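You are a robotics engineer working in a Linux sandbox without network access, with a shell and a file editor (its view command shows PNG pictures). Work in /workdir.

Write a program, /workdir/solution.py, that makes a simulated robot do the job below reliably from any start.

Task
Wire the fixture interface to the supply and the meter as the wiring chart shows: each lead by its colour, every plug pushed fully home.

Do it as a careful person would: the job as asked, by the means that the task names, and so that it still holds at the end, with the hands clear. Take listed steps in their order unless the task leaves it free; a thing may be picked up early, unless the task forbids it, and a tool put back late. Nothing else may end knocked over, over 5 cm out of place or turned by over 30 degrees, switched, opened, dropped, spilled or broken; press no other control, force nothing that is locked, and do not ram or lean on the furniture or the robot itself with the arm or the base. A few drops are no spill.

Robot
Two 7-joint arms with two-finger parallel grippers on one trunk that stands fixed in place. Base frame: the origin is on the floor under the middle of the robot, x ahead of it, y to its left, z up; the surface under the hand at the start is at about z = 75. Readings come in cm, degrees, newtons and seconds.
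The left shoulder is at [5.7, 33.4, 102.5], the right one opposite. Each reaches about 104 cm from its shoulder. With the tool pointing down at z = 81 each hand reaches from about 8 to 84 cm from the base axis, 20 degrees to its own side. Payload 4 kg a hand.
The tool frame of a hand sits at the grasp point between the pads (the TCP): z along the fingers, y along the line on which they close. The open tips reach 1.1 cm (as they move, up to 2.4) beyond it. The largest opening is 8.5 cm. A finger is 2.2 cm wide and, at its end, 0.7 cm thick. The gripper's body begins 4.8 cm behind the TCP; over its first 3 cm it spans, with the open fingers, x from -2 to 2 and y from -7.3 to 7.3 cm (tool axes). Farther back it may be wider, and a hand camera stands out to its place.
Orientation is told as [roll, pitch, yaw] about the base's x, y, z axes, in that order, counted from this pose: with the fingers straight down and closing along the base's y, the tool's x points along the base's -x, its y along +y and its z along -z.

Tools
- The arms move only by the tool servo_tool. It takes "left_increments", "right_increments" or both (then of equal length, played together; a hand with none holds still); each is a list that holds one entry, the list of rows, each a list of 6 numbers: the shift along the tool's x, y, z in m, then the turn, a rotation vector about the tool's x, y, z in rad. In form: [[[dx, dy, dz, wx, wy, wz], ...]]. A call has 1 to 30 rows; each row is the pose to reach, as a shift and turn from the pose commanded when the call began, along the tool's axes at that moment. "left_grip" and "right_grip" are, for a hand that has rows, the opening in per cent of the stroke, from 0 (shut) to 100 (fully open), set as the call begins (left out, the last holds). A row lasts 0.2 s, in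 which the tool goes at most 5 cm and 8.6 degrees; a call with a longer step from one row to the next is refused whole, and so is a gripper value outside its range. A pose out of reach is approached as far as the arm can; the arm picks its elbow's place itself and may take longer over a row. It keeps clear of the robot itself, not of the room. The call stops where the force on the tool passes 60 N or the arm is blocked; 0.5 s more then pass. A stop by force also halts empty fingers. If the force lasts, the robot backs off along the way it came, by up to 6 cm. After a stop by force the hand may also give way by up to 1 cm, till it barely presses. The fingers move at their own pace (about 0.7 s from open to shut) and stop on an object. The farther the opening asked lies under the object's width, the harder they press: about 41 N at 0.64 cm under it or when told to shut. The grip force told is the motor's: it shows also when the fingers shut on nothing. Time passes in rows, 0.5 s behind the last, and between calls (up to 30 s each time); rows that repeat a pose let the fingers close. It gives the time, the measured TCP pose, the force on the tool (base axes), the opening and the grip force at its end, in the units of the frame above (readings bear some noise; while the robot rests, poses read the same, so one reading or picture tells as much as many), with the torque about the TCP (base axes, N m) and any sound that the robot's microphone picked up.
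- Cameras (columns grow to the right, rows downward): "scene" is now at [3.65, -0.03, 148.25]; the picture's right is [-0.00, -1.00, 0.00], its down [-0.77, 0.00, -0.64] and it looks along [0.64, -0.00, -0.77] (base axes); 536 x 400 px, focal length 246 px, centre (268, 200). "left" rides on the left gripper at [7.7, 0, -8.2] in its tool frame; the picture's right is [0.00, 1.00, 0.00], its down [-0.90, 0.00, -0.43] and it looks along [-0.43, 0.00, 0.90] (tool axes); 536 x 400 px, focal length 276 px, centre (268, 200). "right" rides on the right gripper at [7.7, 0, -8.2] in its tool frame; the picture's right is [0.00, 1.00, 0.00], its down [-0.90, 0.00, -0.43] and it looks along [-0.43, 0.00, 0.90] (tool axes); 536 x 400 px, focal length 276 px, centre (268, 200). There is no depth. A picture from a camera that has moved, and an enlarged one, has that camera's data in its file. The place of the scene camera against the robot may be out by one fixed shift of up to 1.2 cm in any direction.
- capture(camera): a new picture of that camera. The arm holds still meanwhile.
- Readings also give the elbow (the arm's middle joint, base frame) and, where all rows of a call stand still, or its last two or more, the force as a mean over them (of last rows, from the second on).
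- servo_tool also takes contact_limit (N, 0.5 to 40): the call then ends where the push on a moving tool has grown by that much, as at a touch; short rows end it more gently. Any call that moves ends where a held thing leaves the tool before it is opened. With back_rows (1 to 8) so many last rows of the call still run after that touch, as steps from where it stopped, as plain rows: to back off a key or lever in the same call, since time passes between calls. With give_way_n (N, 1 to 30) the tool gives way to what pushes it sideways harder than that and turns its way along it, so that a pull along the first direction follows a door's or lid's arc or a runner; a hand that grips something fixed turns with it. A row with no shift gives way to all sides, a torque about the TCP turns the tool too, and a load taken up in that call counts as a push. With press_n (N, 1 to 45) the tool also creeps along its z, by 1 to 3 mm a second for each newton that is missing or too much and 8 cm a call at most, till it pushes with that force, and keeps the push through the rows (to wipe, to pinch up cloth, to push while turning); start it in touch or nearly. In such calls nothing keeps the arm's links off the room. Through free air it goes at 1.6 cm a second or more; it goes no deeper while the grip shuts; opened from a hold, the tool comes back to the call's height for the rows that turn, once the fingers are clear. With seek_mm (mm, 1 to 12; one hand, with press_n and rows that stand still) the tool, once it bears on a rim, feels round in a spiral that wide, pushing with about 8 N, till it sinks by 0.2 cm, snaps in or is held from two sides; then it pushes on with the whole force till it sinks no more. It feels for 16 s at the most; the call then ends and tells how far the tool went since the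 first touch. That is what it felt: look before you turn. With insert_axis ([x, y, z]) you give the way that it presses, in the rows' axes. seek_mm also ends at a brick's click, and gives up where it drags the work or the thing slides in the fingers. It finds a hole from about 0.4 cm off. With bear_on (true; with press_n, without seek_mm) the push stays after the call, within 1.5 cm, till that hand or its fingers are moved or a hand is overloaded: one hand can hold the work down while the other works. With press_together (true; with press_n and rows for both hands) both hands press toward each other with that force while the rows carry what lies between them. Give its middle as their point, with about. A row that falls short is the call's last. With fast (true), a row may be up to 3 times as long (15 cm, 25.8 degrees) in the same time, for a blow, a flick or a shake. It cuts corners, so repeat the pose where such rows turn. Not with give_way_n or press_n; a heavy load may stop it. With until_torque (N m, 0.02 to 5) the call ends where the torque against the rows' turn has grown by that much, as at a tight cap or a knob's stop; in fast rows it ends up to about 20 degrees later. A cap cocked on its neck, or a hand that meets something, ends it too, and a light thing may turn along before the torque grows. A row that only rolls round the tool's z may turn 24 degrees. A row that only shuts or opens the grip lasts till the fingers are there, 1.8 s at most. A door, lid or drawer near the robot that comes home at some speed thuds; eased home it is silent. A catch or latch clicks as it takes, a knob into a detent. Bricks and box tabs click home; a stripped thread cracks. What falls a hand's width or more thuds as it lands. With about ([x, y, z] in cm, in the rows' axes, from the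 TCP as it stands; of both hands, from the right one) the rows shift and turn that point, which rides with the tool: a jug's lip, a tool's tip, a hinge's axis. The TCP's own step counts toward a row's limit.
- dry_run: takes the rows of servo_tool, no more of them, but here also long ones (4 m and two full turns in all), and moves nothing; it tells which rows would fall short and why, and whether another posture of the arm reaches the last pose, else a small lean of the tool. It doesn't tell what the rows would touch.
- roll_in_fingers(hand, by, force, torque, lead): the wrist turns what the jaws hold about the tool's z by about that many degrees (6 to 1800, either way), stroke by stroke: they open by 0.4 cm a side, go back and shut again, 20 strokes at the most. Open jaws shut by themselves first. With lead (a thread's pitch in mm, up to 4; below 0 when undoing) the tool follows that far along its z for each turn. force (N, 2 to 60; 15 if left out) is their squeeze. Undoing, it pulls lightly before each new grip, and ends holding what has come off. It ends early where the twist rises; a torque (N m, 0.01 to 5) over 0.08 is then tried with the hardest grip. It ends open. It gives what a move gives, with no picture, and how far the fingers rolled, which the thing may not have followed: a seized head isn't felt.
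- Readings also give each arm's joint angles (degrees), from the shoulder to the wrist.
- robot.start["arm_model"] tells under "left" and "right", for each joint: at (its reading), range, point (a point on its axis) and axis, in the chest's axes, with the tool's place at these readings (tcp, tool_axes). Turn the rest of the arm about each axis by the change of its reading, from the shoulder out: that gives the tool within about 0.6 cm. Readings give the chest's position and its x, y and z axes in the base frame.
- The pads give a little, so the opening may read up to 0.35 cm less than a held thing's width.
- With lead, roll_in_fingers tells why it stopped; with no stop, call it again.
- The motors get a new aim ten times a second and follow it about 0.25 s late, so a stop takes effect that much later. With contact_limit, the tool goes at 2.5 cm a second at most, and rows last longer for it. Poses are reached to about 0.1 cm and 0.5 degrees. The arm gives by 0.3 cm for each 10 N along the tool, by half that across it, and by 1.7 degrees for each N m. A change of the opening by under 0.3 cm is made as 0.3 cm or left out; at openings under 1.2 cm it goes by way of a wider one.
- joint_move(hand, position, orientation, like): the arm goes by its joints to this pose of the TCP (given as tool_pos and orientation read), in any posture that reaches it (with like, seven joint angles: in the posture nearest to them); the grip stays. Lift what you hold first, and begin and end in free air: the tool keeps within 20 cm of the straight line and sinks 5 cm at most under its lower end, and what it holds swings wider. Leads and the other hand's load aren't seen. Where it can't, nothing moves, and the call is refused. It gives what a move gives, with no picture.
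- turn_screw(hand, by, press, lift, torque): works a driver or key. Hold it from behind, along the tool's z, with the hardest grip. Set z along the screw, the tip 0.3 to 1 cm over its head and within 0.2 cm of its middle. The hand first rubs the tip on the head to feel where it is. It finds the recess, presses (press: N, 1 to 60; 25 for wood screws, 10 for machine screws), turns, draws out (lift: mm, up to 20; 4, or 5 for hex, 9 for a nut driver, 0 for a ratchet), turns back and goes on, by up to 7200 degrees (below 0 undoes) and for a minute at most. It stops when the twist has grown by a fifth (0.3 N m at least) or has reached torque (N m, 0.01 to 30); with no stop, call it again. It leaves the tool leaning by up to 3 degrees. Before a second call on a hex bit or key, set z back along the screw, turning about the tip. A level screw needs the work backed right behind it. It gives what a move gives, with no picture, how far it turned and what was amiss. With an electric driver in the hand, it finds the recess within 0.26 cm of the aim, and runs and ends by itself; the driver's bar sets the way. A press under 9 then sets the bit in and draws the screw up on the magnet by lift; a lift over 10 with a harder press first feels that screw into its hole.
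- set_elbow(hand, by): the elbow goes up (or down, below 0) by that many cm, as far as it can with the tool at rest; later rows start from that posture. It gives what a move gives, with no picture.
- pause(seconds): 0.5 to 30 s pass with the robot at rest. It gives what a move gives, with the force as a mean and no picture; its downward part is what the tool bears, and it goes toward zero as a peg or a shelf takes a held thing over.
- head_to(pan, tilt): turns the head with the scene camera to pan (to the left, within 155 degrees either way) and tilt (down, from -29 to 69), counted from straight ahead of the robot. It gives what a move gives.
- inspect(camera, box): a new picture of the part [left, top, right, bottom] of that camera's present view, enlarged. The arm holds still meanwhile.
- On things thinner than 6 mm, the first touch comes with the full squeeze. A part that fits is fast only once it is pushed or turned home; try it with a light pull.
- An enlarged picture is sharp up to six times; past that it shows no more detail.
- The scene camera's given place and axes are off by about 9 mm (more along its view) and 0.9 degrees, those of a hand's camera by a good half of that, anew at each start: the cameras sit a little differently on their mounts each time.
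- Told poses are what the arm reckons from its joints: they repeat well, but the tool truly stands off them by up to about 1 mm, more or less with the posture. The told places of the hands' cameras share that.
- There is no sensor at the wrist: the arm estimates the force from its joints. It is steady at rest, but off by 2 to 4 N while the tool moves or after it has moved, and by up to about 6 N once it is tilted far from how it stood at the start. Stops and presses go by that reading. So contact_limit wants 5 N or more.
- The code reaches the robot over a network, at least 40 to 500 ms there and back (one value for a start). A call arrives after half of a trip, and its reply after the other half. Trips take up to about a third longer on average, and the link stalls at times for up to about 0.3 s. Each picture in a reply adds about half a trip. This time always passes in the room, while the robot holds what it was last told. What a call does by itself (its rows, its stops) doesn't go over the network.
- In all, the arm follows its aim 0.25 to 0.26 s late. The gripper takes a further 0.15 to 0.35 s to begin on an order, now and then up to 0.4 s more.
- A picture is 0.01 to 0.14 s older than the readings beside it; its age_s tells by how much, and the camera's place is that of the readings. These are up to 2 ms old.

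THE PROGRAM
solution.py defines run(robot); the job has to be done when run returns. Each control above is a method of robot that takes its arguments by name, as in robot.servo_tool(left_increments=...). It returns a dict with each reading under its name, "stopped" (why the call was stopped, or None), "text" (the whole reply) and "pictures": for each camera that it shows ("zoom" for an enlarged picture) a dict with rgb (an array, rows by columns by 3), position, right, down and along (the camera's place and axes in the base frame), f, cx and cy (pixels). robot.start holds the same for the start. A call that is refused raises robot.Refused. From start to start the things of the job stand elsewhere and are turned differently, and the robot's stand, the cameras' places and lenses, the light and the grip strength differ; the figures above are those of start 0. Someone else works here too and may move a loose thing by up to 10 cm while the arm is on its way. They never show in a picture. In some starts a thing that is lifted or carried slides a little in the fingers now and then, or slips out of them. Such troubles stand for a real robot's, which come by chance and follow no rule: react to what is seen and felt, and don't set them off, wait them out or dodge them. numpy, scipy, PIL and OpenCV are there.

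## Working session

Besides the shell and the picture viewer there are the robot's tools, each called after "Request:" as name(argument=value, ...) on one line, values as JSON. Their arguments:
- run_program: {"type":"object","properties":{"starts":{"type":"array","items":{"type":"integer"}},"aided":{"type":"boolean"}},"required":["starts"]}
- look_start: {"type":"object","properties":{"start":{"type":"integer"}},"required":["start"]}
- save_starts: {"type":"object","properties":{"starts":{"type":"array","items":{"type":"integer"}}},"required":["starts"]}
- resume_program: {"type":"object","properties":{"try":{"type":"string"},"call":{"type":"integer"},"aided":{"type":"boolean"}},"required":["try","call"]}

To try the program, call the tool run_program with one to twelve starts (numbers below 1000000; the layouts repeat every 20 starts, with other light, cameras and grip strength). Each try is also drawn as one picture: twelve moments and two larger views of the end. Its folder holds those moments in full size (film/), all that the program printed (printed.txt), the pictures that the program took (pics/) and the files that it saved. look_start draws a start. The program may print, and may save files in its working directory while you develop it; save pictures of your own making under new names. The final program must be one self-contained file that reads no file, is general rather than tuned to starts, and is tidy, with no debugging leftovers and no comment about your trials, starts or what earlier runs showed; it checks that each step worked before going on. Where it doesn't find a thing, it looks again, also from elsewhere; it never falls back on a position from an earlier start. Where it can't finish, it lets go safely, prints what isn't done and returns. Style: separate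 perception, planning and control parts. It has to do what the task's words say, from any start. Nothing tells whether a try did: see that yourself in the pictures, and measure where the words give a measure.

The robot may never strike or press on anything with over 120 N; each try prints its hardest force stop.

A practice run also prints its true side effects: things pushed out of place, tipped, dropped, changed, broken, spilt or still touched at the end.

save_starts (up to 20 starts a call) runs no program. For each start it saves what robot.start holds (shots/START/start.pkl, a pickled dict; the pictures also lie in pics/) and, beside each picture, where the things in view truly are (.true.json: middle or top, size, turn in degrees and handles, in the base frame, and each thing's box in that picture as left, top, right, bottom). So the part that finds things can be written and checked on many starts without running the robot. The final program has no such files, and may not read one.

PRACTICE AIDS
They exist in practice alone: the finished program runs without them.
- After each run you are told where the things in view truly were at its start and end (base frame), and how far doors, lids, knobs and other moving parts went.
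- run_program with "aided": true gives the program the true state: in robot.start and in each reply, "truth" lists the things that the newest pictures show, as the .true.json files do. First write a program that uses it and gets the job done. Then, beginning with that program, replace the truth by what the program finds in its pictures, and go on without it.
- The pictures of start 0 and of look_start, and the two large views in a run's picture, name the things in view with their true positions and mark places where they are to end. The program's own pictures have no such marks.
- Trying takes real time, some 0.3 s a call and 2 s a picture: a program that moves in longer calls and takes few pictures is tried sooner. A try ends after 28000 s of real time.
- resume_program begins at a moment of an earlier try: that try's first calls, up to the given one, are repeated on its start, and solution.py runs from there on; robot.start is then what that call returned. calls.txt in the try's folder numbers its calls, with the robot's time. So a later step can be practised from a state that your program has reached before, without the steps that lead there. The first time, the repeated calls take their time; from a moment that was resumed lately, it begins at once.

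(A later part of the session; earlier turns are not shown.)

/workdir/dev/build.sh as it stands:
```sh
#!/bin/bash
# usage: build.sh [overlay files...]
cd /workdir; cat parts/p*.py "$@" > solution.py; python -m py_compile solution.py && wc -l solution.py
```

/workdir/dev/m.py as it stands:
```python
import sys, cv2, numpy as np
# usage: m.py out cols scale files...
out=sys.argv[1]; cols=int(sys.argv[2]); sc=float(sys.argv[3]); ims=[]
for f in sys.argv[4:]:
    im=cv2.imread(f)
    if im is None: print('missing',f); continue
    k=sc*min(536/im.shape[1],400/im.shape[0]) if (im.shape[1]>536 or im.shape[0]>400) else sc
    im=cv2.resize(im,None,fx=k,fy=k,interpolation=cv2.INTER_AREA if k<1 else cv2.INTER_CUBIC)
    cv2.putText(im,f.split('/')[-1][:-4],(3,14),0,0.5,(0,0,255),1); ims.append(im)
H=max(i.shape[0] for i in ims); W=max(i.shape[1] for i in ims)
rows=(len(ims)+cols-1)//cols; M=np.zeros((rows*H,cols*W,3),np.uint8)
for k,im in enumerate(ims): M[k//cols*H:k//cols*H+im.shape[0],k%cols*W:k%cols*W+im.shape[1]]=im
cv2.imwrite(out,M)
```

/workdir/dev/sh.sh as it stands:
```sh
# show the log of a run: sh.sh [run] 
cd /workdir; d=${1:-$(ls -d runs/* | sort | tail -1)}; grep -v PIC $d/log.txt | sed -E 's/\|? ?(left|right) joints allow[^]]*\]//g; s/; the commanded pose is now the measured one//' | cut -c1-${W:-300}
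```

Request:
resume_program(try="029_start10", call=250, aided=true)

```text
start 10: the program ran to its end; ended at 653 s after 74 calls; force stops 0; side effects: none; picture: runs/031_start10/film.png
truly, at the start (base frame, cm): yellow patch lead middle [65.9, 39.6, 75.3]; yellow patch plug middle [62.1, 31.5, 75.6], turned 169.0 degrees; yellow patch plug middle [66.2, 30.7, 75.6], turned 169.0 degrees; red patch lead middle [51.3, 35.8, 75.4]; red patch plug middle [45.0, 29.3, 75.6], turned 149.0 degrees; red patch plug middle [48.7, 27.4, 75.6], turned 149.0 degrees; orange patch lead middle [77.9, 37.3, 75.3]; orange patch plug middle [75.6, 28.7, 75.6], turned 179.0 degrees; orange patch plug middle [79.8, 28.6, 75.6], turned 179.0 degrees; black patch lead middle [56.1, 39.2, 75.3]; black patch plug middle [53.3, 30.7, 75.7], turned 173.0 degrees; black patch plug middle [57.4, 30.3, 75.6], turned 174.0 degrees; blue patch lead middle [60.4, -33.5, 75.4]; blue patch plug middle [61.3, -24.5, 75.7], turned -19.0 degrees; blue patch plug middle [65.3, -25.9, 75.6], turned -20.0 degrees; green patch lead middle [44.8, -26.4, 75.3]
truly, at the end (base frame, cm): yellow patch lead middle [65.9, 39.6, 75.3]; yellow patch plug middle [62.1, 31.5, 75.6], turned 169.0 degrees; red patch lead middle [59.1, 15.6, 88.4]; red patch plug middle [65.1, 16.0, 80.9], turned -2.0 degrees; red patch plug middle [54.5, 19.3, 80.9], turned 0.0 degrees; orange patch lead middle [61.5, 6.2, 87.3]; orange patch plug middle [65.1, 12.6, 80.9], turned -1.0 degrees; orange patch plug middle [54.5, 5.7, 80.9], turned 89.0 degrees; black patch lead middle [59.2, 11.7, 88.7]; black patch plug middle [54.5, 15.9, 80.9], turned -180.0 degrees; black patch plug middle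 [65.0, 9.2, 80.9], turned -2.0 degrees; blue patch lead middle [60.4, -33.5, 75.4]; blue patch plug middle [61.3, -24.5, 75.7], turned -19.0 degrees; blue patch plug middle [65.3, -25.9, 75.6], turned -20.0 degrees; green patch lead middle [44.8, -26.4, 75.3]; green patch plug middle [42.0, -17.8, 75.6], turned 4.0 degrees
```

```bash
cd /workdir && W=160 dev/sh.sh runs/031_start10 | sed -E 's/ F\[[^]]*\]//g' | head -5; grep -E "RESULT|NOTHOME|AGAIN|SETBACK|find_seated|FINAL" runs/031_start10/log.txt | tail -16| cut -c1-130; python dev/m.py tmp/a.png 4 0.5 $(ls runs/031_start10/*final_left*.png)
```

```text
>> red hoist left 
1 servo t 515.7 r6  L [40.92,-3.09,110.78] [0.2,52.0,73.7] w1.28/23 J[26,20,13,92,-58,80,110]
2 servo t 520.2 r10  L [48.17,15.06,110.67] [0.2,26.0,151.9] w1.32/23 J[35,1,15,99,-5,53,10]
3 servo t 524.7 r15  L [55.37,33.24,110.7] [0.1,-0.1,-129.9] w1.32/23 J[18,26,34,63,-14,93,-38]
>> red catch
   FIT find_seated red q0.68 [65.15 15.97 82.48] tilt 1.4 az -70 err [ 0.05 -0.02  1.29] tilt 0 cpu 0.0
   FIT find_seated red q0.87 [65.15 15.96 81.21] tilt 0.4 az -4 err [ 0.05 -0.04  0.02] tilt 0 cpu 0.0
FINAL done 3 not home []
NOTHOME []
   FIT find_seated black q0.68 [64.98  9.15 81.21] tilt 0.2 az -5 err [-0.02 -0.05  0.02] tilt 0 cpu 0.1
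AGAIN black supply True
   FIT find_seated black q0.71 [54.53 15.87 80.72] tilt 0.5 az 1 err [ 0.02 -0.03 -0.47] tilt 0 cpu 0.1
AGAIN black interface True
   FIT find_seated red q0.85 [65.15 15.96 81.23] tilt 0.3 az -3 err [ 0.05 -0.04  0.04] tilt 0 cpu 0.0
AGAIN red supply True
   FIT find_seated red q0.89 [54.52 19.28 81.17] tilt 0.6 az -1 err [ 0.02 -0.03 -0.02] tilt 0 cpu 0.0
AGAIN red interface True
   FIT find_seated black q0.28 [65.37 -3.71 82.34] tilt 1.7 az -67 err [  0.36 -12.92   1.15] tilt 0 cpu 0.1
   FIT find_seated black q0.50 [65.32 -3.74 80.5 ] tilt 0.2 az -25 err [  0.32 -12.94  -0.69] tilt 0 cpu 0.1
   FIT find_seated black q0.35 [65.34 -3.73 80.74] tilt 0.4 az -59 err [  0.34 -12.94  -0.45] tilt 0 cpu 0.1
AGAIN none False
```

View /workdir/tmp/a.png

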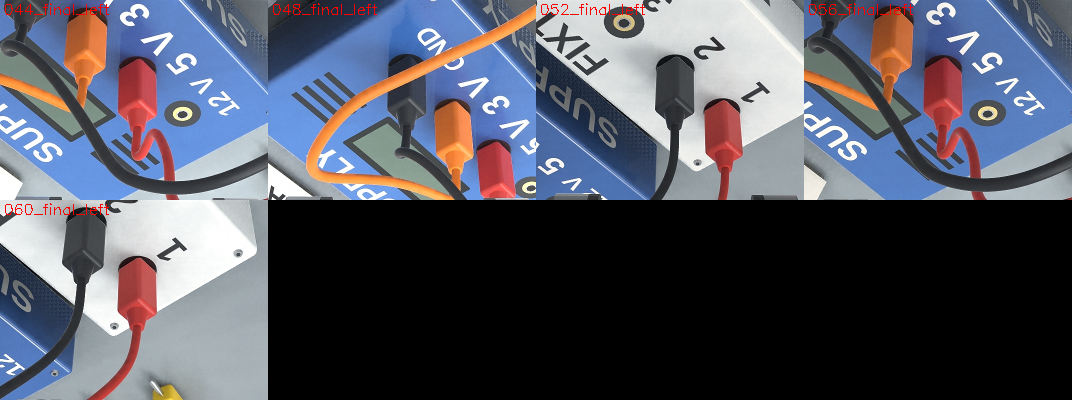

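```bash
cd /workdir && dev/build.sh dev/log.py dev/trace.py
```

```text
1665 solution.py
```

Request:
run_program(starts=[20,21,22,23,24,27,32,33,34,35,36,37])

```text
start 20: the program ran to its end; ended at 773 s after 456 calls; force stops 0; side effects: none; picture: runs/032_start20/film.png
truly, at the start (base frame, cm): yellow patch lead middle [71.4, 40.5, 75.3]; yellow patch plug middle [67.6, 32.4, 75.6], turned 169.0 degrees; yellow patch plug middle [71.8, 31.6, 75.6], turned 169.0 degrees; red patch lead middle [50.2, 37.8, 75.3]; red patch plug middle [47.6, 29.2, 75.6], turned 177.0 degrees; red patch plug middle [51.8, 29.0, 75.6], turned 177.0 degrees; orange patch lead middle [77.1, 39.1, 75.3]; orange patch plug middle [75.6, 30.3, 75.6], turned -176.0 degrees; orange patch plug middle [79.8, 30.6, 75.6], turned -176.0 degrees; black patch lead middle [57.0, 37.7, 75.3]; black patch plug middle [58.2, 28.9, 75.6], turned -159.0 degrees; black patch plug middle [62.1, 30.4, 75.6], turned -159.0 degrees; blue patch lead middle [70.7, -29.2, 75.3]; blue patch plug middle [67.5, -20.8, 75.6], turned 7.0 degrees; blue patch plug middle [71.6, -20.3, 75.6], turned 7.0 degrees; green patch lead middle [49.1, -32.2, 75.4]
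truly, at the end (base frame, cm): yellow patch lead middle [67.0, 12.1, 87.0]; yellow patch plug middle [71.5, 18.1, 80.9], turned 0.0 degrees; yellow patch plug middle [59.5, 12.5, 80.9], turned 90.0 degrees; red patch lead middle [65.2, 16.6, 88.6]; red patch plug middle [59.5, 19.3, 80.9], turned 179.0 degrees; red patch plug middle [71.5, 14.7, 80.9], turned 0.0 degrees; orange patch lead middle [67.3, 4.9, 85.7]; orange patch plug middle [71.5, 11.3, 80.9], turned -1.0 degrees; orange patch plug middle [59.5, 5.7, 80.9], turned 89.0 degrees; black patch lead middle [65.2, 11.4, 88.4]; black patch plug middle [59.5, 15.9, 80.9], turned -180.0 degrees; black patch plug middle [71.5, 7.9, 80.9], turned -1.0 degrees; blue patch lead middle [64.8, 1.0, 86.4]; blue patch plug middle [70.3, -1.6, 80.9], turned -174.0 degrees; blue patch plug middle [59.5, -4.5, 80.9], turned 90.0 degrees; green patch lead middle [66.9, 1.6, 87.2]
All leads are in and home.

start 21: the program ran to its end; ended at 768 s after 461 calls; force stops 0; side effects: none; picture: runs/032_start21/film.png
truly, at the start (base frame, cm): yellow patch lead middle [62.7, 39.6, 75.3]; yellow patch plug middle [57.3, 32.4, 75.6], turned 156.0 degrees; yellow patch plug middle [61.1, 30.8, 75.6], turned 160.0 degrees; red patch lead middle [41.6, 40.3, 75.3]; red patch plug middle [39.0, 31.8, 75.6], turned 177.0 degrees; red patch plug middle [43.2, 31.5, 75.6], turned 177.0 degrees; orange patch lead middle [68.7, 39.1, 75.4]; orange patch plug middle [67.6, 30.2, 75.6], turned -175.0 degrees; orange patch plug middle [71.7, 30.7, 75.6], turned -172.0 degrees; black patch lead middle [49.9, 36.8, 75.3]; black patch plug middle [48.4, 28.0, 75.6], turned -177.0 degrees; black patch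 plug middle [52.6, 28.2, 75.6], turned -177.0 degrees; blue patch lead middle [58.3, -31.5, 75.3]; blue patch plug middle [58.1, -22.6, 75.6], turned -12.0 degrees; blue patch plug middle [62.2, -23.5, 75.6], turned -12.0 degrees; green patch lead middle [40.8, -32.9, 75.3]
truly, at the end (base frame, cm): yellow patch lead middle [56.3, 12.5, 87.4]; yellow patch plug middle [59.6, 18.6, 80.9], turned 2.0 degrees; yellow patch plug middle [49.5, 12.5, 80.9], turned 89.0 degrees; red patch lead middle [54.3, 16.8, 88.7]; red patch plug middle [49.5, 19.3, 80.9], turned 89.0 degrees; red patch plug middle [59.7, 15.2, 80.9], turned 2.0 degrees; orange patch lead middle [56.6, 5.5, 87.0]; orange patch plug middle [59.9, 11.8, 80.9], turned 2.0 degrees; orange patch plug middle [49.5, 5.7, 80.9], turned 89.0 degrees; black patch lead middle [53.5, 8.4, 85.3]; black patch plug middle [60.1, 8.4, 80.9], turned 2.0 degrees; black patch plug middle [49.5, 15.9, 80.9], turned 89.0 degrees; blue patch lead middle [54.9, -2.5, 88.8]; blue patch plug middle [49.5, -4.5, 80.9], turned 0.0 degrees; blue patch plug middle [60.8, -1.2, 80.9], turned -174.0 degrees; green patch lead middle [57.0, 1.7, 87.3]
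All leads are in and home.

start 22: the program ran to its end; ended at 928 s after 473 calls; force stops 0; side effects: none; picture: runs/032_start22/film.png
truly, at the start (base frame, cm): yellow patch lead middle [66.5, 32.0, 75.3]; yellow patch plug middle [66.1, 23.1, 75.6], turned -168.0 degrees; yellow patch plug middle [70.2, 23.9, 75.6], turned -168.0 degrees; red patch lead middle [51.4, 29.9, 75.3]; red patch plug middle [49.0, 21.3, 75.6], turned 178.0 degrees; red patch plug middle [53.2, 21.1, 75.6], turned 178.0 degrees; orange patch lead middle [81.5, 26.5, 75.3]; orange patch plug middle [82.6, 17.6, 75.6], turned -159.0 degrees; orange patch plug middle [86.5, 19.1, 75.6], turned -160.0 degrees; black patch lead middle [57.9, 25.1, 75.3]; black patch plug middle [56.8, 16.3, 75.6], turned -174.0 degrees; black patch plug middle [60.9, 16.7, 75.6], turned -174.0 degrees; blue patch lead middle [69.0, -37.6, 75.3]; blue patch plug middle [68.1, -28.7, 75.6], turned -8.0 degrees; blue patch plug middle [72.3, -29.2, 75.6], turned -8.0 degrees; green patch lead middle [50.3, -27.9, 75.3]
truly, at the end (base frame, cm): yellow patch lead middle [66.9, 3.0, 87.0]; yellow patch plug middle [70.4, 9.5, 80.9], turned 6.0 degrees; yellow patch plug middle [59.5, 2.5, 80.9], turned 90.0 degrees; red patch lead middle [64.9, 7.2, 88.6]; red patch plug middle [59.5, 9.3, 80.9], turned 90.0 degrees; red patch plug middle [70.8, 6.1, 80.9], turned 6.0 degrees; orange patch lead middle [67.5, -4.1, 85.6]; orange patch plug middle [71.2, 2.7, 80.9], turned 7.0 degrees; orange patch plug middle [59.5, -4.3, 80.9], turned 90.0 degrees; black patch lead middle [65.3, 2.1, 88.5]; black patch plug middle [59.5, 5.9, 80.9], turned 179.0 degrees; black patch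 plug middle [71.7, -0.7, 80.9], turned 6.0 degrees; blue patch lead middle [64.1, -8.2, 86.1]; blue patch plug middle [69.9, -9.9, 80.9], turned 176.0 degrees; blue patch plug middle [59.5, -14.5, 80.9], turned 91.0 degrees; green patch lead middle [66.3, -7.2, 87.2]
All leads are in and home.

start 23: the program ran to its end; ended at 944 s after 508 calls; force stops 0; side effects: none; picture: runs/032_start23/film.png
truly, at the start (base frame, cm): yellow patch lead middle [63.3, 26.2, 75.3]; yellow patch plug middle [60.7, 17.7, 75.6], turned 177.0 degrees; yellow patch plug middle [64.8, 17.4, 75.6], turned 177.0 degrees; red patch lead middle [45.8, 21.0, 75.3]; red patch plug middle [43.2, 12.5, 75.6], turned 177.0 degrees; red patch plug middle [47.4, 12.2, 75.6], turned 177.0 degrees; orange patch lead middle [68.8, 30.1, 75.3]; orange patch plug middle [69.4, 21.1, 75.6], turned -162.0 degrees; orange patch plug middle [73.4, 22.4, 75.6], turned -162.0 degrees; black patch lead middle [53.1, 30.0, 75.3]; black patch plug middle [52.8, 21.1, 75.6], turned -169.0 degrees; black patch plug middle [56.9, 21.9, 75.6], turned -169.0 degrees; blue patch lead middle [66.6, -40.9, 75.3]; blue patch plug middle [61.4, -33.6, 75.6], turned 22.0 degrees; blue patch plug middle [65.3, -32.0, 75.6], turned 22.0 degrees; green patch lead middle [40.8, -38.8, 75.3]
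truly, at the end (base frame, cm): yellow patch lead middle [61.0, 3.9, 87.9]; yellow patch plug middle [65.3, 10.1, 80.9], turned -1.0 degrees; yellow patch plug middle [54.5, 2.5, 80.9], turned 90.0 degrees; red patch lead middle [59.7, 3.9, 86.1]; red patch plug middle [65.3, 6.7, 80.9], turned -1.0 degrees; red patch plug middle [54.5, 9.3, 80.9], turned 90.0 degrees; orange patch lead middle [59.5, -0.8, 88.6]; orange patch plug middle [54.5, -4.3, 80.9], turned 91.0 degrees; orange patch plug middle [65.3, 3.3, 80.9], turned -1.0 degrees; black patch lead middle [59.3, 0.4, 87.9]; black patch plug middle [54.5, 5.9, 80.9], turned 180.0 degrees; black patch plug middle [65.2, -0.1, 80.9], turned -2.0 degrees; blue patch lead middle [60.1, -8.4, 85.7]; blue patch plug middle [66.6, -10.1, 80.9], turned -179.0 degrees; blue patch plug middle [54.5, -14.5, 80.9], turned 90.0 degrees; green patch lead middle [62.9, -7.9, 86.7]
green lead: the left hand can't get to where it was sent
green lead: the right hand can't get to where it was sent
green lead: the right hand can't get to where it was sent
green lead: the right hand can't get to where it was sent
All leads are in and home.

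start 24: the program ran to its end; ended at 881 s after 495 calls; force stops 0; side effects: none; picture: runs/032_start24/film.png
truly, at the start (base frame, cm): yellow patch lead middle [60.5, 34.6, 75.3]; yellow patch plug middle [58.5, 25.9, 75.6], turned -179.0 degrees; yellow patch plug middle [62.7, 25.9, 75.6], turned -179.0 degrees; red patch lead middle [43.9, 30.9, 75.3]; red patch plug middle [40.0, 22.9, 75.6], turned 168.0 degrees; red patch plug middle [44.1, 22.0, 75.6], turned 168.0 degrees; orange patch lead middle [68.2, 33.0, 75.3]; orange patch plug middle [65.8, 24.4, 75.6], turned 178.0 degrees; orange patch plug middle [70.0, 24.2, 75.6], turned 178.0 degrees; black patch lead middle [50.2, 35.5, 75.3]; black patch plug middle [50.1, 26.6, 75.6], turned -167.0 degrees; black patch plug middle [54.2, 27.5, 75.6], turned -168.0 degrees; blue patch lead middle [61.4, -34.8, 75.3]; blue patch plug middle [56.7, -27.1, 75.6], turned 18.0 degrees; blue patch plug middle [60.7, -25.9, 75.6], turned 18.0 degrees; green patch lead middle [41.6, -34.8, 75.3]
truly, at the end (base frame, cm): yellow patch lead middle [55.2, 9.9, 88.6]; yellow patch plug middle [49.5, 7.5, 80.9], turned 90.0 degrees; yellow patch plug middle [61.5, 13.1, 80.9], turned -1.0 degrees; red patch lead middle [54.9, 8.1, 85.9]; red patch plug middle [61.5, 9.7, 80.9], turned -1.0 degrees; red patch plug middle [49.5, 14.3, 80.9], turned 90.0 degrees; orange patch lead middle [55.2, 3.1, 88.6]; orange patch plug middle [49.5, 0.7, 80.9], turned 91.0 degrees; orange patch plug middle [61.5, 6.3, 80.9], turned -1.0 degrees; black patch lead middle [55.4, 4.4, 84.0]; black patch plug middle [61.5, 2.9, 80.9], turned 88.0 degrees; black patch plug middle [49.5, 10.9, 80.9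], turned 178.0 degrees; blue patch lead middle [54.2, -4.1, 85.9]; blue patch plug middle [59.1, -7.4, 80.9], turned -179.0 degrees; blue patch plug middle [49.5, -9.5, 80.9], turned 91.0 degrees; green patch lead middle [56.3, -4.1, 87.4]
All leads are in and home.

start 27: the program ran to its end; ended at 1103 s after 559 calls; force stops 0; side effects: none; picture: runs/032_start27/film.png
truly, at the start (base frame, cm): yellow patch lead middle [68.8, 26.7, 75.3]; yellow patch plug middle [66.2, 18.2, 75.6], turned 176.0 degrees; yellow patch plug middle [70.4, 17.9, 75.6], turned 176.0 degrees; red patch lead middle [56.0, 24.6, 75.3]; red patch plug middle [50.7, 17.5, 75.6], turned 156.0 degrees; red patch plug middle [54.5, 15.8, 75.6], turned 159.0 degrees; orange patch lead middle [80.0, 25.2, 75.3]; orange patch plug middle [76.8, 16.9, 75.6], turned 173.0 degrees; orange patch plug middle [81.0, 16.4, 75.6], turned 173.0 degrees; black patch lead middle [61.0, 20.0, 75.3]; black patch plug middle [59.1, 11.3, 75.6], turned -179.0 degrees; black patch plug middle [63.3, 11.4, 75.6], turned -179.0 degrees; blue patch lead middle [71.8, -46.1, 75.3]; blue patch plug middle [67.8, -38.0, 75.6], turned 12.0 degrees; blue patch plug middle [71.9, -37.1, 75.6], turned 12.0 degrees; green patch lead middle [49.3, -33.5, 75.3]
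truly, at the end (base frame, cm): yellow patch lead middle [66.6, -1.7, 87.2]; yellow patch plug middle [70.1, 4.9, 80.9], turned -2.0 degrees; yellow patch plug middle [59.5, -2.5, 80.9], turned 89.0 degrees; red patch lead middle [64.5, -1.3, 86.1]; red patch plug middle [70.0, 1.5, 80.9], turned -2.0 degrees; red patch plug middle [59.5, 4.3, 80.9], turned 89.0 degrees; orange patch lead middle [67.3, -8.8, 85.3]; orange patch plug middle [69.9, -1.9, 80.9], turned -3.0 degrees; orange patch plug middle [59.5, -9.3, 80.9], turned 89.0 degrees; black patch lead middle [63.5, -6.2, 85.2]; black patch plug middle [69.8, -5.3, 80.9], turned -3.0 degrees; black patch plug middle [59.5, 0.9, 80.9], turned 89.0 degrees; blue patch lead middle [65.3, -13.9, 85.8]; blue patch plug middle [69.8, -14.0, 80.9], turned 88.0 degrees; blue patch plug middle [59.5, -19.5, 80.9], turned 0.0 degrees; green patch lead middle [66.2, -11.7, 87.1]
All leads are in and home.

start 32: the program ran to its end; ended at 1169 s after 724 calls; force stops 0; side effects: none; picture: runs/032_start32/film.png
truly, at the start (base frame, cm): yellow patch lead middle [62.6, 28.8, 75.3]; yellow patch plug middle [62.0, 19.9, 75.6], turned -170.0 degrees; yellow patch plug middle [66.1, 20.6, 75.6], turned -170.0 degrees; red patch lead middle [41.8, 29.5, 75.3]; red patch plug middle [43.5, 20.8, 75.6], turned -156.0 degrees; red patch plug middle [47.3, 22.5, 75.6], turned -156.0 degrees; orange patch lead middle [72.7, 27.8, 75.3]; orange patch plug middle [70.7, 19.1, 75.6], turned -179.0 degrees; orange patch plug middle [74.9, 19.2, 75.6], turned -179.0 degrees; black patch lead middle [54.3, 25.8, 75.3]; black patch plug middle [53.9, 16.9, 75.6], turned -169.0 degrees; black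 patch plug middle [58.0, 17.7, 75.6], turned -169.0 degrees; blue patch lead middle [62.9, -38.7, 75.3]; blue patch plug middle [61.5, -29.9, 75.6], turned -5.0 degrees; blue patch plug middle [65.7, -30.2, 75.6], turned -5.0 degrees; green patch lead middle [46.1, -36.1, 75.3]
truly, at the end (base frame, cm): yellow patch lead middle [61.1, 3.9, 88.0]; yellow patch plug middle [66.0, 9.8, 80.9], turned -8.0 degrees; yellow patch plug middle [54.5, 2.5, 80.9], turned 89.0 degrees; red patch lead middle [44.9, 6.0, 75.6]; red patch plug middle [46.7, 11.3, 76.1], turned 39.0 degrees; red patch plug middle [43.6, 15.0, 75.7], turned 20.0 degrees; orange patch lead middle [61.7, -3.6, 87.1]; orange patch plug middle [65.2, 3.1, 80.9], turned -7.0 degrees; orange patch plug middle [54.5, -4.3, 80.9], turned 89.0 degrees; black patch lead middle [59.0, 0.3, 88.0]; black patch plug middle [54.5, 5.9, 80.9], turned 180.0 degrees; black patch plug middle [64.8, -0.3, 80.9], turned -8.0 degrees; blue patch lead middle [60.1, -10.3, 88.0]; blue patch plug middle [54.5, -14.5, 80.9], turned 0.0 degrees; blue patch plug middle [65.9, -11.3, 80.9], turned -180.0 degrees; green patch lead middle [61.9, -8.4, 87.3]
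red lead: the left hand can't get to where it was sent
red lead: the left hand can't get to where it was sent
red lead: the left hand can't get to where it was sent
red lead: the left hand can't get to where it was sent
red lead: the left hand can't get to where it was sent
red lead: the left hand can't get to where it was sent
red lead: the left hand can't get to where it was sent
red lead: the left hand can't get to where it was sent
red lead: the left hand can't get to where it was sent
red lead: the left hand can't get to where it was sent
red lead: the left hand can't get to where it was sent
red lead: the left hand can't get to where it was sent
red lead: the left hand can't get to where it was sent
red lead: the left hand can't get to where it was sent
red lead: the left hand can't get to where it was sent
red lead: the left hand can't get to where it was sent
red lead: the left hand can't get to where it was sent
red lead: the left hand can't get to where it was sent
Not done: red.

start 33: the program ran to its end; ended at 874 s after 485 calls; force stops 0; side effects: none; picture: runs/032_start33/film.png
truly, at the start (base frame, cm): yellow patch lead middle [59.6, 31.3, 75.3]; yellow patch plug middle [56.4, 23.0, 75.6], turned 173.0 degrees; yellow patch plug middle [60.6, 22.5, 75.6], turned 173.0 degrees; red patch lead middle [40.2, 27.0, 75.3]; red patch plug middle [40.8, 18.1, 75.6], turned -162.0 degrees; red patch plug middle [44.8, 19.4, 75.6], turned -162.0 degrees; orange patch lead middle [72.3, 29.8, 75.3]; orange patch plug middle [67.6, 22.2, 75.6], turned 162.0 degrees; orange patch plug middle [71.6, 20.9, 75.6], turned 162.0 degrees; black patch lead middle [50.3, 25.2, 75.3]; black patch plug middle [48.7, 16.4, 75.6],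 turned -177.0 degrees; black patch plug middle [52.9, 16.6, 75.6], turned -177.0 degrees; blue patch lead middle [58.3, -39.9, 75.3]; blue patch plug middle [56.2, -31.2, 75.6], turned 0.0 degrees; blue patch plug middle [60.4, -31.2, 75.6], turned 0.0 degrees; green patch lead middle [37.2, -38.8, 75.3]
truly, at the end (base frame, cm): yellow patch lead middle [57.2, 2.3, 87.0]; yellow patch plug middle [61.9, 8.3, 80.9], turned -1.0 degrees; yellow patch plug middle [49.5, 2.5, 80.9], turned 89.0 degrees; red patch lead middle [55.6, 7.0, 88.4]; red patch plug middle [49.5, 9.3, 80.9], turned 90.0 degrees; red patch plug middle [61.9, 4.9, 80.9], turned -1.0 degrees; orange patch lead middle [57.2, -4.5, 87.0]; orange patch plug middle [61.9, 1.5, 80.9], turned -1.0 degrees; orange patch plug middle [49.5, -4.3, 80.9], turned 89.0 degrees; black patch lead middle [55.4, 1.6, 88.4]; black patch plug middle [49.5, 5.9, 80.9], turned 179.0 degrees; black patch plug middle [61.8, -1.9, 80.9], turned -1.0 degrees; blue patch lead middle [54.6, -11.7, 88.5]; blue patch plug middle [49.5, -14.5, 80.9], turned 90.0 degrees; blue patch plug middle [60.5, -11.3, 80.9], turned -174.0 degrees; green patch lead middle [54.9, -10.8, 88.7]
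white lead: the hanging plug isn't where it was seen
white lead: the hanging plug isn't where it was seen
All leads are in and home.

start 34: the program ran to its end; ended at 2076 s after 945 calls; force stops 0; side effects: none; picture: runs/032_start34/film.png
truly, at the start (base frame, cm): yellow patch lead middle [62.1, 36.1, 75.3]; yellow patch plug middle [58.1, 28.1, 75.6], turned 167.0 degrees; yellow patch plug middle [62.1, 27.2, 75.6], turned 167.0 degrees; red patch lead middle [36.5, 32.3, 75.3]; red patch plug middle [38.5, 23.6, 75.6], turned -153.0 degrees; red patch plug middle [42.3, 25.5, 75.6], turned -153.0 degrees; orange patch lead middle [69.5, 35.7, 75.3]; orange patch plug middle [66.0, 27.5, 75.6], turned 171.0 degrees; orange patch plug middle [70.1, 26.8, 75.6], turned 171.0 degrees; black patch lead middle [53.1, 35.4, 75.3]; black patch plug middle [49.1, 27.4, 75.6], turned 167.0 degrees; black patch plug middle [53.2, 26.5, 75.6], turned 167.0 degrees; blue patch lead middle [59.7, -37.1, 75.3]; blue patch plug middle [56.0, -28.9, 75.6], turned 10.0 degrees; blue patch plug middle [60.1, -28.2, 75.6], turned 10.0 degrees; green patch lead middle [39.2, -25.8, 75.3]
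truly, at the end (base frame, cm): yellow patch lead middle [55.4, 10.0, 88.5]; yellow patch plug middle [49.5, 7.5, 80.9], turned 90.0 degrees; yellow patch plug middle [61.8, 13.3, 80.9], turned -2.0 degrees; red patch lead middle [55.4, 10.0, 88.4]; red patch plug middle [61.7, 9.9, 80.9], turned -2.0 degrees; red patch plug middle [49.5, 14.3, 80.9], turned 90.0 degrees; orange patch lead middle [55.3, 3.3, 88.5]; orange patch plug middle [49.5, 0.7, 80.9], turned 91.0 degrees; orange patch plug middle [61.7, 6.5, 80.9], turned -2.0 degrees; black patch lead middle [55.7, 7.3, 88.1]; black patch plug middle [49.5, 10.9, 80.9], turned 180.0 degrees; black patch plug middle [61.6, 3.1, 80.9], turned -2.0 degrees; blue patch lead middle [53.8, -3.6, 85.8]; blue patch plug middle [59.0, -6.2, 80.9], turned -178.0 degrees; blue patch plug middle [49.5, -9.5, 80.9], turned 91.0 degrees; green patch lead middle [56.1, -3.3, 87.5]
white lead: the hanging plug isn't where it was seen
white lead: the hanging plug isn't where it was seen
white lead: the hanging plug isn't where it was seen
white lead: the hanging plug isn't where it was seen
white lead: the hanging plug isn't where it was seen
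white lead: the hanging plug isn't where it was seen
white lead: the hanging plug isn't where it was seen
white lead: the hanging plug isn't where it was seen
white lead: the hanging plug isn't where it was seen
white lead: the hanging plug isn't where it was seen
white lead: the hanging plug isn't where it was seen
white lead: the hanging plug isn't where it was seen
white lead: the hanging plug isn't where it was seen
white lead: the hanging plug isn't where it was seen
white lead: the hanging plug isn't where it was seen
white lead: the hanging plug isn't where it was seen
Not done: white.

start 35: the program ran to its end; ended at 1061 s after 500 calls; force stops 0; side effects: none; picture: runs/032_start35/film.png
truly, at the start (base frame, cm): yellow patch lead middle [56.5, 37.5, 75.3]; yellow patch plug middle [51.8, 29.9, 75.6], turned 162.0 degrees; yellow patch plug middle [55.8, 28.6, 75.6], turned 162.0 degrees; red patch lead middle [37.4, 31.1, 75.3]; red patch plug middle [32.9, 23.4, 75.6], turned 163.0 degrees; red patch plug middle [36.9, 22.2, 75.6], turned 163.0 degrees; orange patch lead middle [65.8, 40.5, 75.3]; orange patch plug middle [63.2, 32.0, 75.6], turned 177.0 degrees; orange patch plug middle [67.4, 31.8, 75.6], turned 177.0 degrees; black patch lead middle [43.3, 37.5, 75.3]; black patch plug middle [41.6, 28.7, 75.6], turned -177.0 degrees; black patch plug middle [45.8, 28.9, 75.6], turned -177.0 degrees; blue patch lead middle [56.8, -33.3, 75.3]; blue patch plug middle [52.7, -25.4, 75.6], turned 14.0 degrees; blue patch plug middle [56.7, -24.4, 75.6], turned 14.0 degrees; green patch lead middle [33.2, -27.5, 75.3]
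truly, at the end (base frame, cm): yellow patch lead middle [49.7, 16.5, 88.4]; yellow patch plug middle [44.5, 12.5, 80.9], turned 91.0 degrees; yellow patch plug middle [56.3, 20.2, 80.9], turned -8.0 degrees; red patch lead middle [50.1, 14.1, 86.4]; red patch plug middle [55.9, 16.8, 80.9], turned -8.0 degrees; red patch plug middle [44.5, 19.3, 80.9], turned 89.0 degrees; orange patch lead middle [52.1, 6.6, 86.6]; orange patch plug middle [55.5, 13.4, 80.9], turned -7.0 degrees; orange patch plug middle [44.5, 5.7, 80.9], turned 90.0 degrees; black patch lead middle [49.6, 12.6, 88.8]; black patch plug middle [44.5, 15.9, 80.9], turned 179.0 degrees; black patch plug middle [55.1, 10.1, 80.9], turned -8.0 degrees; blue patch lead middle [49.2, 0.6, 87.5]; blue patch plug middle [54.3, -1.3, 80.9], turned -179.0 degrees; blue patch plug middle [44.5, -4.5, 80.9], turned 91.0 degrees; green patch lead middle [48.7, -2.8, 87.6]
All leads are in and home.

start 36: the program ran to its end; ended at 951 s after 443 calls; force stops 0; side effects: none; picture: runs/032_start36/film.png
truly, at the start (base frame, cm): yellow patch lead middle [55.7, 36.3, 75.3]; yellow patch plug middle [53.6, 27.6, 75.6], turned -180.0 degrees; yellow patch plug middle [57.8, 27.6, 75.6], turned -180.0 degrees; red patch lead middle [33.7, 37.2, 75.3]; red patch plug middle [34.0, 28.3, 75.6], turned -164.0 degrees; red patch plug middle [38.1, 29.4, 75.6], turned -164.0 degrees; orange patch lead middle [65.2, 38.0, 75.3]; orange patch plug middle [63.8, 29.2, 75.6], turned -175.0 degrees; orange patch plug middle [68.0, 29.5, 75.6], turned -175.0 degrees; black patch lead middle [47.3, 36.0, 75.3]; black patch plug middle [44.0, 27.7, 75.6], turned 171.0 degrees; black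 patch plug middle [48.1, 27.0, 75.6], turned 171.0 degrees; blue patch lead middle [55.2, -29.0, 75.3]; blue patch plug middle [51.3, -20.9, 75.6], turned 12.0 degrees; blue patch plug middle [55.4, -20.1, 75.6], turned 12.0 degrees; green patch lead middle [34.2, -28.7, 75.3]
truly, at the end (base frame, cm): yellow patch lead middle [51.9, 12.8, 87.1]; yellow patch plug middle [55.7, 19.1, 80.9], turned 5.0 degrees; yellow patch plug middle [44.5, 12.5, 80.9], turned 90.0 degrees; red patch lead middle [50.0, 13.5, 86.0]; red patch plug middle [56.0, 15.7, 80.9], turned 4.0 degrees; red patch plug middle [44.5, 19.3, 80.9], turned 90.0 degrees; orange patch lead middle [52.4, 5.6, 85.8]; orange patch plug middle [56.2, 12.4, 80.9], turned 4.0 degrees; orange patch plug middle [44.5, 5.7, 80.9], turned 89.0 degrees; black patch lead middle [49.5, 8.8, 85.6]; black patch plug middle [56.5, 9.0, 80.9], turned 4.0 degrees; black patch plug middle [44.5, 15.9, 80.9], turned 90.0 degrees; blue patch lead middle [49.6, 1.0, 86.6]; blue patch plug middle [55.0, -1.3, 80.9], turned 177.0 degrees; blue patch plug middle [44.5, -4.5, 80.9], turned 91.0 degrees; green patch lead middle [49.4, -0.8, 88.9]
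All leads are in and home.

start 37: the program ran to its end; ended at 1288 s after 571 calls; force stops 0; side effects: none; picture: runs/032_start37/film.png
truly, at the start (base frame, cm): yellow patch lead middle [57.8, 26.5, 75.3]; yellow patch plug middle [56.7, 17.6, 75.6], turned -174.0 degrees; yellow patch plug middle [60.8, 18.1, 75.6], turned -174.0 degrees; red patch lead middle [39.6, 20.5, 75.3]; red patch plug middle [37.4, 11.9, 75.6], turned 180.0 degrees; red patch plug middle [41.6, 11.8, 75.6], turned 179.0 degrees; orange patch lead middle [65.1, 24.7, 75.3]; orange patch plug middle [65.7, 15.7, 75.6], turned -163.0 degrees; orange patch plug middle [69.7, 17.0, 75.6], turned -163.0 degrees; black patch lead middle [47.0, 24.9, 75.3]; black patch plug middle [45.3, 16.2, 75.6], turned -178.0 degrees; black patch plug middle [49.5, 16.3, 75.6], turned -178.0 degrees; blue patch lead middle [56.9, -44.3, 75.3]; blue patch plug middle [56.9, -35.3, 75.6], turned -14.0 degrees; blue patch plug middle [60.9, -36.4, 75.6], turned -14.0 degrees; green patch lead middle [40.6, -41.4, 75.3]
truly, at the end (base frame, cm): yellow patch lead middle [57.0, -1.6, 87.2]; yellow patch plug middle [60.9, 5.0, 80.9], turned -2.0 degrees; yellow patch plug middle [49.5, -2.5, 80.9], turned 90.0 degrees; red patch lead middle [55.0, -1.1, 86.0]; red patch plug middle [60.8, 1.6, 80.9], turned -3.0 degrees; red patch plug middle [49.5, 4.3, 80.9], turned 90.0 degrees; orange patch lead middle [57.0, -8.6, 86.7]; orange patch plug middle [60.7, -1.8, 80.9], turned -2.0 degrees; orange patch plug middle [49.5, -9.3, 80.9], turned 89.0 degrees; black patch lead middle [54.1, -6.0, 85.7]; black patch plug middle [60.6, -5.2, 80.9], turned -2.0 degrees;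 black patch plug middle [49.5, 0.9, 80.9], turned 89.0 degrees; blue patch lead middle [54.2, -16.2, 88.6]; blue patch plug middle [49.5, -19.5, 80.9], turned 89.0 degrees; blue patch plug middle [59.6, -14.1, 80.9], turned 179.0 degrees; green patch lead middle [56.2, -12.0, 87.6]
white lead: set_elbow was refused: 43.51360424533401 is not a number from -40 to 40
white lead: the hanging plug isn't where it was seen
All leads are in and home.
```

```bash
cd /workdir; python dev/sum.py runs/032_* | sed -E 's/<the (left|right) hand can.t get to where it was sent>/<\1 short>/g; s/<the hanging plug isn.t where it was seen>/<hang?>/g; s/ P P//g' | cut -c1-620
```

```text
== 032_start20 | bla l39 r38 | ora l38 r37 | red l38 r41 | yel l38 r37 | blu r39 l38 | gre r38 l37 | whi r38 l38 | pur r38 l38  FINAL done 8 not home []  grip 24 elbows 19 short 0 t ('773.2', '678')
== 032_start21 | bla l39 r38 | ora l38 r37 | red l41 r36 | yel l38 r38 | blu r38 l39 | gre r38 l41 | whi r42q.70 l38q.67 z0.04q.57 z0.06q.57 | pur r39 l52  FINAL done 8 not home []  grip 37 elbows 14 short 1 t ('768.0', '691')
== 032_start22 | bla l38 r38 | ora l38 r37 | red l38 r36 | yel l39 r37 | blu r39 l38 | gre r38 l38 | whi r38q.74 l38 | pur r38 l41  FINAL done 8 not home []  grip 30 elbows 16 short 0 t ('926.2', '768')
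== 032_start23 | bla l38 r40q.73 | ora l38 r38 | red l38 r37 | yel l38 r37 | blu r36 l38 | gre <left short> REGROUP <right short> REGROUP <right short> REGROUP <right short> REGROUP LAY_DOWN pick('0', '46', '-6') r45 l39 | whi r39 l38 | pur r39 l51  FINAL done 8 not home []  grip 40 elbows 31 short 29 t ('942.9', '779')
== 032_start24 | bla l52! LAY_DOWN LET_HANG pick('0', '52', '6') l39 r38 | ora l39 r38 | red l38 r37 | yel l38 r35 | blu r38 l37 | gre r38 l37 | whi r38 l35 | pur r38 l39  FINAL done 8 not home []  grip 30 elbows 19 short 1 t ('880.6', '781')
== 032_start27 | bla l38 r39 | ora pick('0', '46', '6') l45 r38 | red l38 r38 | yel l38 r38 | blu pick('0', '46', '-6') r50! LAY_DOWN LET_HANG pick('0', '46', '-12') r45! LAY_DOWN LET_HANG pick('0', '46', '-6') r37 l35 | gre r39 l38 | whi pick('0', '52', '-6') r44 l38 | pur r39 l38w1.72  FINAL done 8 not home []  grip 24 elbows 26 short 4 t ('1103.2', '906')
== 032_start32 | bla l38 r35 | ora l38 r38 | red <left short> REGROUP <left short> REGROUP <left short> REGROUP <left short> REGROUP LAY_DOWN pick('0', '46', '6') <left short> REGROUP <left short> REGROUP <left short> REGROUP <left short> REGROUP <left short> REGROUP LAY_DOWN <left short> REGROUP <the left h | yel l38 r38 | blu r38 l38 | gre r38 l37 | whi r38 l41 z-0.01q.57 | pur r38 l38  FINAL done 7 not home []  grip 36 elbows 99 short 154 t ('1168.3', '922')
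== 032_start33 | bla l38 r41 | ora l38 r38 | red l38 r36 | yel l38 r38 | blu r39 l38 | gre r39 l40 | whi <hang?> REGROUP <hang?> REGROUP r39q.71 l39 | pur r38 l38  FINAL done 8 not home []  grip 39 elbows 17 short 0 t ('873.3', '741')
== 032_start34 | bla l38 r36 | ora l38 r38 | red l39 r38 | yel l39 r38 | blu r39 l38 | gre r38 l38 P(0.24) P | whi <hang?> REGROUP <hang?> REGROUP <hang?> REGROUP <hang?> REGROUP LAY_DOWN pick('0', '46', '-6') r46!q.69 LAY_DOWN LET_HANG <hang?> REGROUP <hang?> REGROUP <hang?> REGROUP <hang?> REGROUP LAY_DOWN pick('0', '0', '0') LAY_DOWN <hang?> REGROUP <hang?> RE | pur r38 l37  FINAL done 7 not home []  grip 36 elbows 61 short 3 t ('2073.5', '1585')
== 032_start35 | bla l38 r40 | ora l38 r38 | red l42 r37 z-0.16q.83 | yel l38 r37 | blu r39 l38 | gre r53! LAY_DOWN LET_HANG pick('0', '46', '-6') r29 l39 | whi r39 l38 | pur r39 l37  FINAL done 8 not home []  grip 28 elbows 25 short 3 t ('1059.3', '866')
== 032_start36 | bla l39 r38 | ora l39 r38 | red l38 r38 | yel l39 r38 | blu r39 l38 | gre r38 l40 | whi r39 l37 | pur r38 l37  FINAL done 8 not home []  grip 38 elbows 15 short 1 t ('949.6', '740')
== 032_start37 | bla l38 r38 | ora l38 r37 | red l38 r38 | yel l38 r37 | blu r41 l36 | gre r39 l36 | whi pick('0', '0', '0') LAY_DOWN <set_elbow was refused: 43.51360424533401 is not a number from -40 to 4> REGROUP pick('0', '46', '-6') <hang?> REGROUP r47! LAY_DOWN LET_HANG LAY_DOWN r37 l36 | pur r39 l42  FINAL done 8 not home []  grip 36 elbows 26 short 2 t ('1285.8', '988')
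```

```bash
cd /workdir && cat > dev/j.sh <<'EOF'
# j.sh run from to : compact calls
cd /workdir; W=700 dev/sh.sh $1 | awk -v a=$2 -v b=$3 '{ if ($1+0>0) n=$1+0 } n>=a && n<=b' | sed -E 's/ F\[[^]]*\]//g; s/ t [0-9.]+ r[0-9]+//; s/hand out of reach, approached as far as the arm can: row [0-9]+/SHORT/g; s/ \(1 is at the shoulder\)//g; s/ cpu .*//' | cut -c1-${W:-220}
EOF
chmod +x dev/j.sh; grep -n "SETBACK" runs/032_start32/log.txt | head -3; n=$(grep -B1 -m1 SETBACK runs/032_start32/log.txt | head -1 | cut -d' ' -f1); echo $n; dev/j.sh runs/032_start32 $((n-16)) $((n+12)) | grep -v FIT
```

```text
255:SETBACK hoist the left hand can't get to where it was sent
268:SETBACK hoist the left hand can't get to where it was sent
281:SETBACK hoist the left hand can't get to where it was sent
164
149 DRY {'stopped': None, 'every row is in reach': ''} every row is in reach
150 servo {'left_grip': 30.6} L [42.61,22.44,95.51] [-0.1,51.9,114.7] w2.61/0 J[-19,19,5,132,-70,58,146]
151 servo  L [42.7,22.37,86.53] [-0.1,51.9,114.6] w2.61/0 J[-20,35,3,136,-84,54,170]
153 servo  L [42.71,22.51,79.95] [0.0,52.0,114.6] w2.61/0 J[-63,71,-58,134,-42,-3,139]
154 set_e {'hand': 'left', 'by': 14.8} L [42.69,22.5,79.97] [0.0,52.0,114.7] w2.61/0 J[-56,61,-45,134,79,-13,15] left SHORT
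156 servo {'contact_limit': 12} L [42.68,22.44,77.58] [0.0,52.0,114.6] w2.61/0 J[-52,63,-39,134,74,-17,23]
157 servo {'left_grip': 0.0} L [42.68,22.46,77.55] [0.0,52.0,114.6] w1.29/36 J[-52,63,-39,134,74,-17,23]
158 servo  L [42.64,22.4,85.47] [-0.2,52.0,114.7] w1.29/36 J[-59,51,-50,135,102,-14,-15]
159 set_e {'hand': 'left', 'by': 7.8} L [42.69,22.43,85.52] [-0.2,52.0,114.7] w1.29/36 J[-34,38,-14,136,94,-43,-8] 
   HOLD left [-0.46 -0.02  2.4 ] slant 38.0 w 1.29 ready True
>> red hoist left 
160 servo  L [42.66,22.41,110.8] [-0.1,15.0,115.1] w1.29/36 J[11,2,5,94,166,-75,-118]
161 servo  L [53.21,23.04,110.59] [0.0,2.9,-150.4] w1.33/36 J[50,55,113,69,119,-117,-175] left SHORT (row 21: joint 6, 7 at its end; short by 0.6 cm and 5.0 degrees) 
162 set_e {'hand': 'left', 'by': 16.8} L [53.19,23.06,110.61] [0.0,2.9,-150.4] w1.33/36 J[50,55,113,69,119,-117,-175] left SHORT
163 servo  L [53.21,23.16,110.52] [0.0,2.9,-149.9] w1.33/36 J[50,55,113,69,119,-117,-175] left SHORT (row 2: joint 6, 7 at its end; short by 0.6 cm and 5.0 degrees) 
164 set_e {'hand': 'left', 'by': 16.8} L [53.21,23.15,110.52] [0.0,2.9,-149.9] w1.33/36 J[50,55,113,69,119,-117,-175] left SHORT
SETBACK hoist the left hand can't get to where it was sent
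>> red regroup
165 servo {'right_grip': 30.6} R [44.06,-24.97,110.0] [-0.1,0.1,-20.0] w2.57/0 J[21,10,12,85,-2,84,150]
166 joint {'hand': 'right'} R [43.98,-25.05,109.98] [-0.1,0.3,-20.0] w2.61/0 J[-5,11,-21,84,4,85,144] 
>> red hoist left 
167 servo  L [53.08,23.26,110.41] [0.2,3.3,-149.1] w1.33/36 J[51,55,114,71,119,-116,-175] left SHORT (row 2: joint 6, 7 at its end; short by 0.2 cm and 4.0 degrees) 
168 set_e {'hand': 'left', 'by': 17.0} L [53.08,23.27,110.41] [0.2,3.3,-149.1] w1.33/36 J[51,55,113,71,119,-116,-175] left SHORT
169 servo  L [52.93,23.42,110.25] [0.2,3.4,-148.3] w1.33/36 J[51,55,115,71,118,-117,-175] left SHORT (row 2: joint 6, 7 at its end; short by 0.3 cm and 3.0 degrees) 
170 set_e {'hand': 'left', 'by': 17.5} L [52.93,23.42,110.26] [0.3,3.4,-148.3] w1.33/36 J[51,55,115,71,118,-117,-175] left SHORT
171 servo  L [52.94,23.53,110.18] [0.7,3.1,-147.8] w1.33/36 J[50,55,115,72,118,-117,-175] left SHORT (row 2: joint 6, 7 at its end; short by 0.7 cm and 4.0 degrees) 
172 set_e {'hand': 'left', 'by': 17.5} L [52.94,23.52,110.19] [0.7,3.1,-147.8] w1.33/36 J[50,55,115,72,118,-117,-175] left SHORT
173 servo  L [52.92,23.66,110.18] [1.0,3.6,-147.7] w1.33/36 J[51,55,115,72,118,-116,-175] left SHORT (row 2: joint 6, 7 at its end; short by 0.7 cm and 4.0 degrees) 
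174 set_e {'hand': 'left', 'by': 17.7} L [52.92,23.66,110.17] [0.9,3.5,-147.7] w1.33/36 J[51,55,115,72,118,-116,-175] left SHORT
SETBACK hoist the left hand can't get to where it was sent
>> red regroup
175 servo {'right_grip': 30.7} R [44.0,-25.0,110.03] [0.1,-0.2,-20.0] w2.61/0 J[-5,11,-21,84,4,84,144]
176 joint {'hand': 'right'} R [44.0,-25.0,110.03] [0.1,-0.2,-20.0] w2.61/0 J[-5,11,-21,84,4,84,144] 
>> red hoist left 
```

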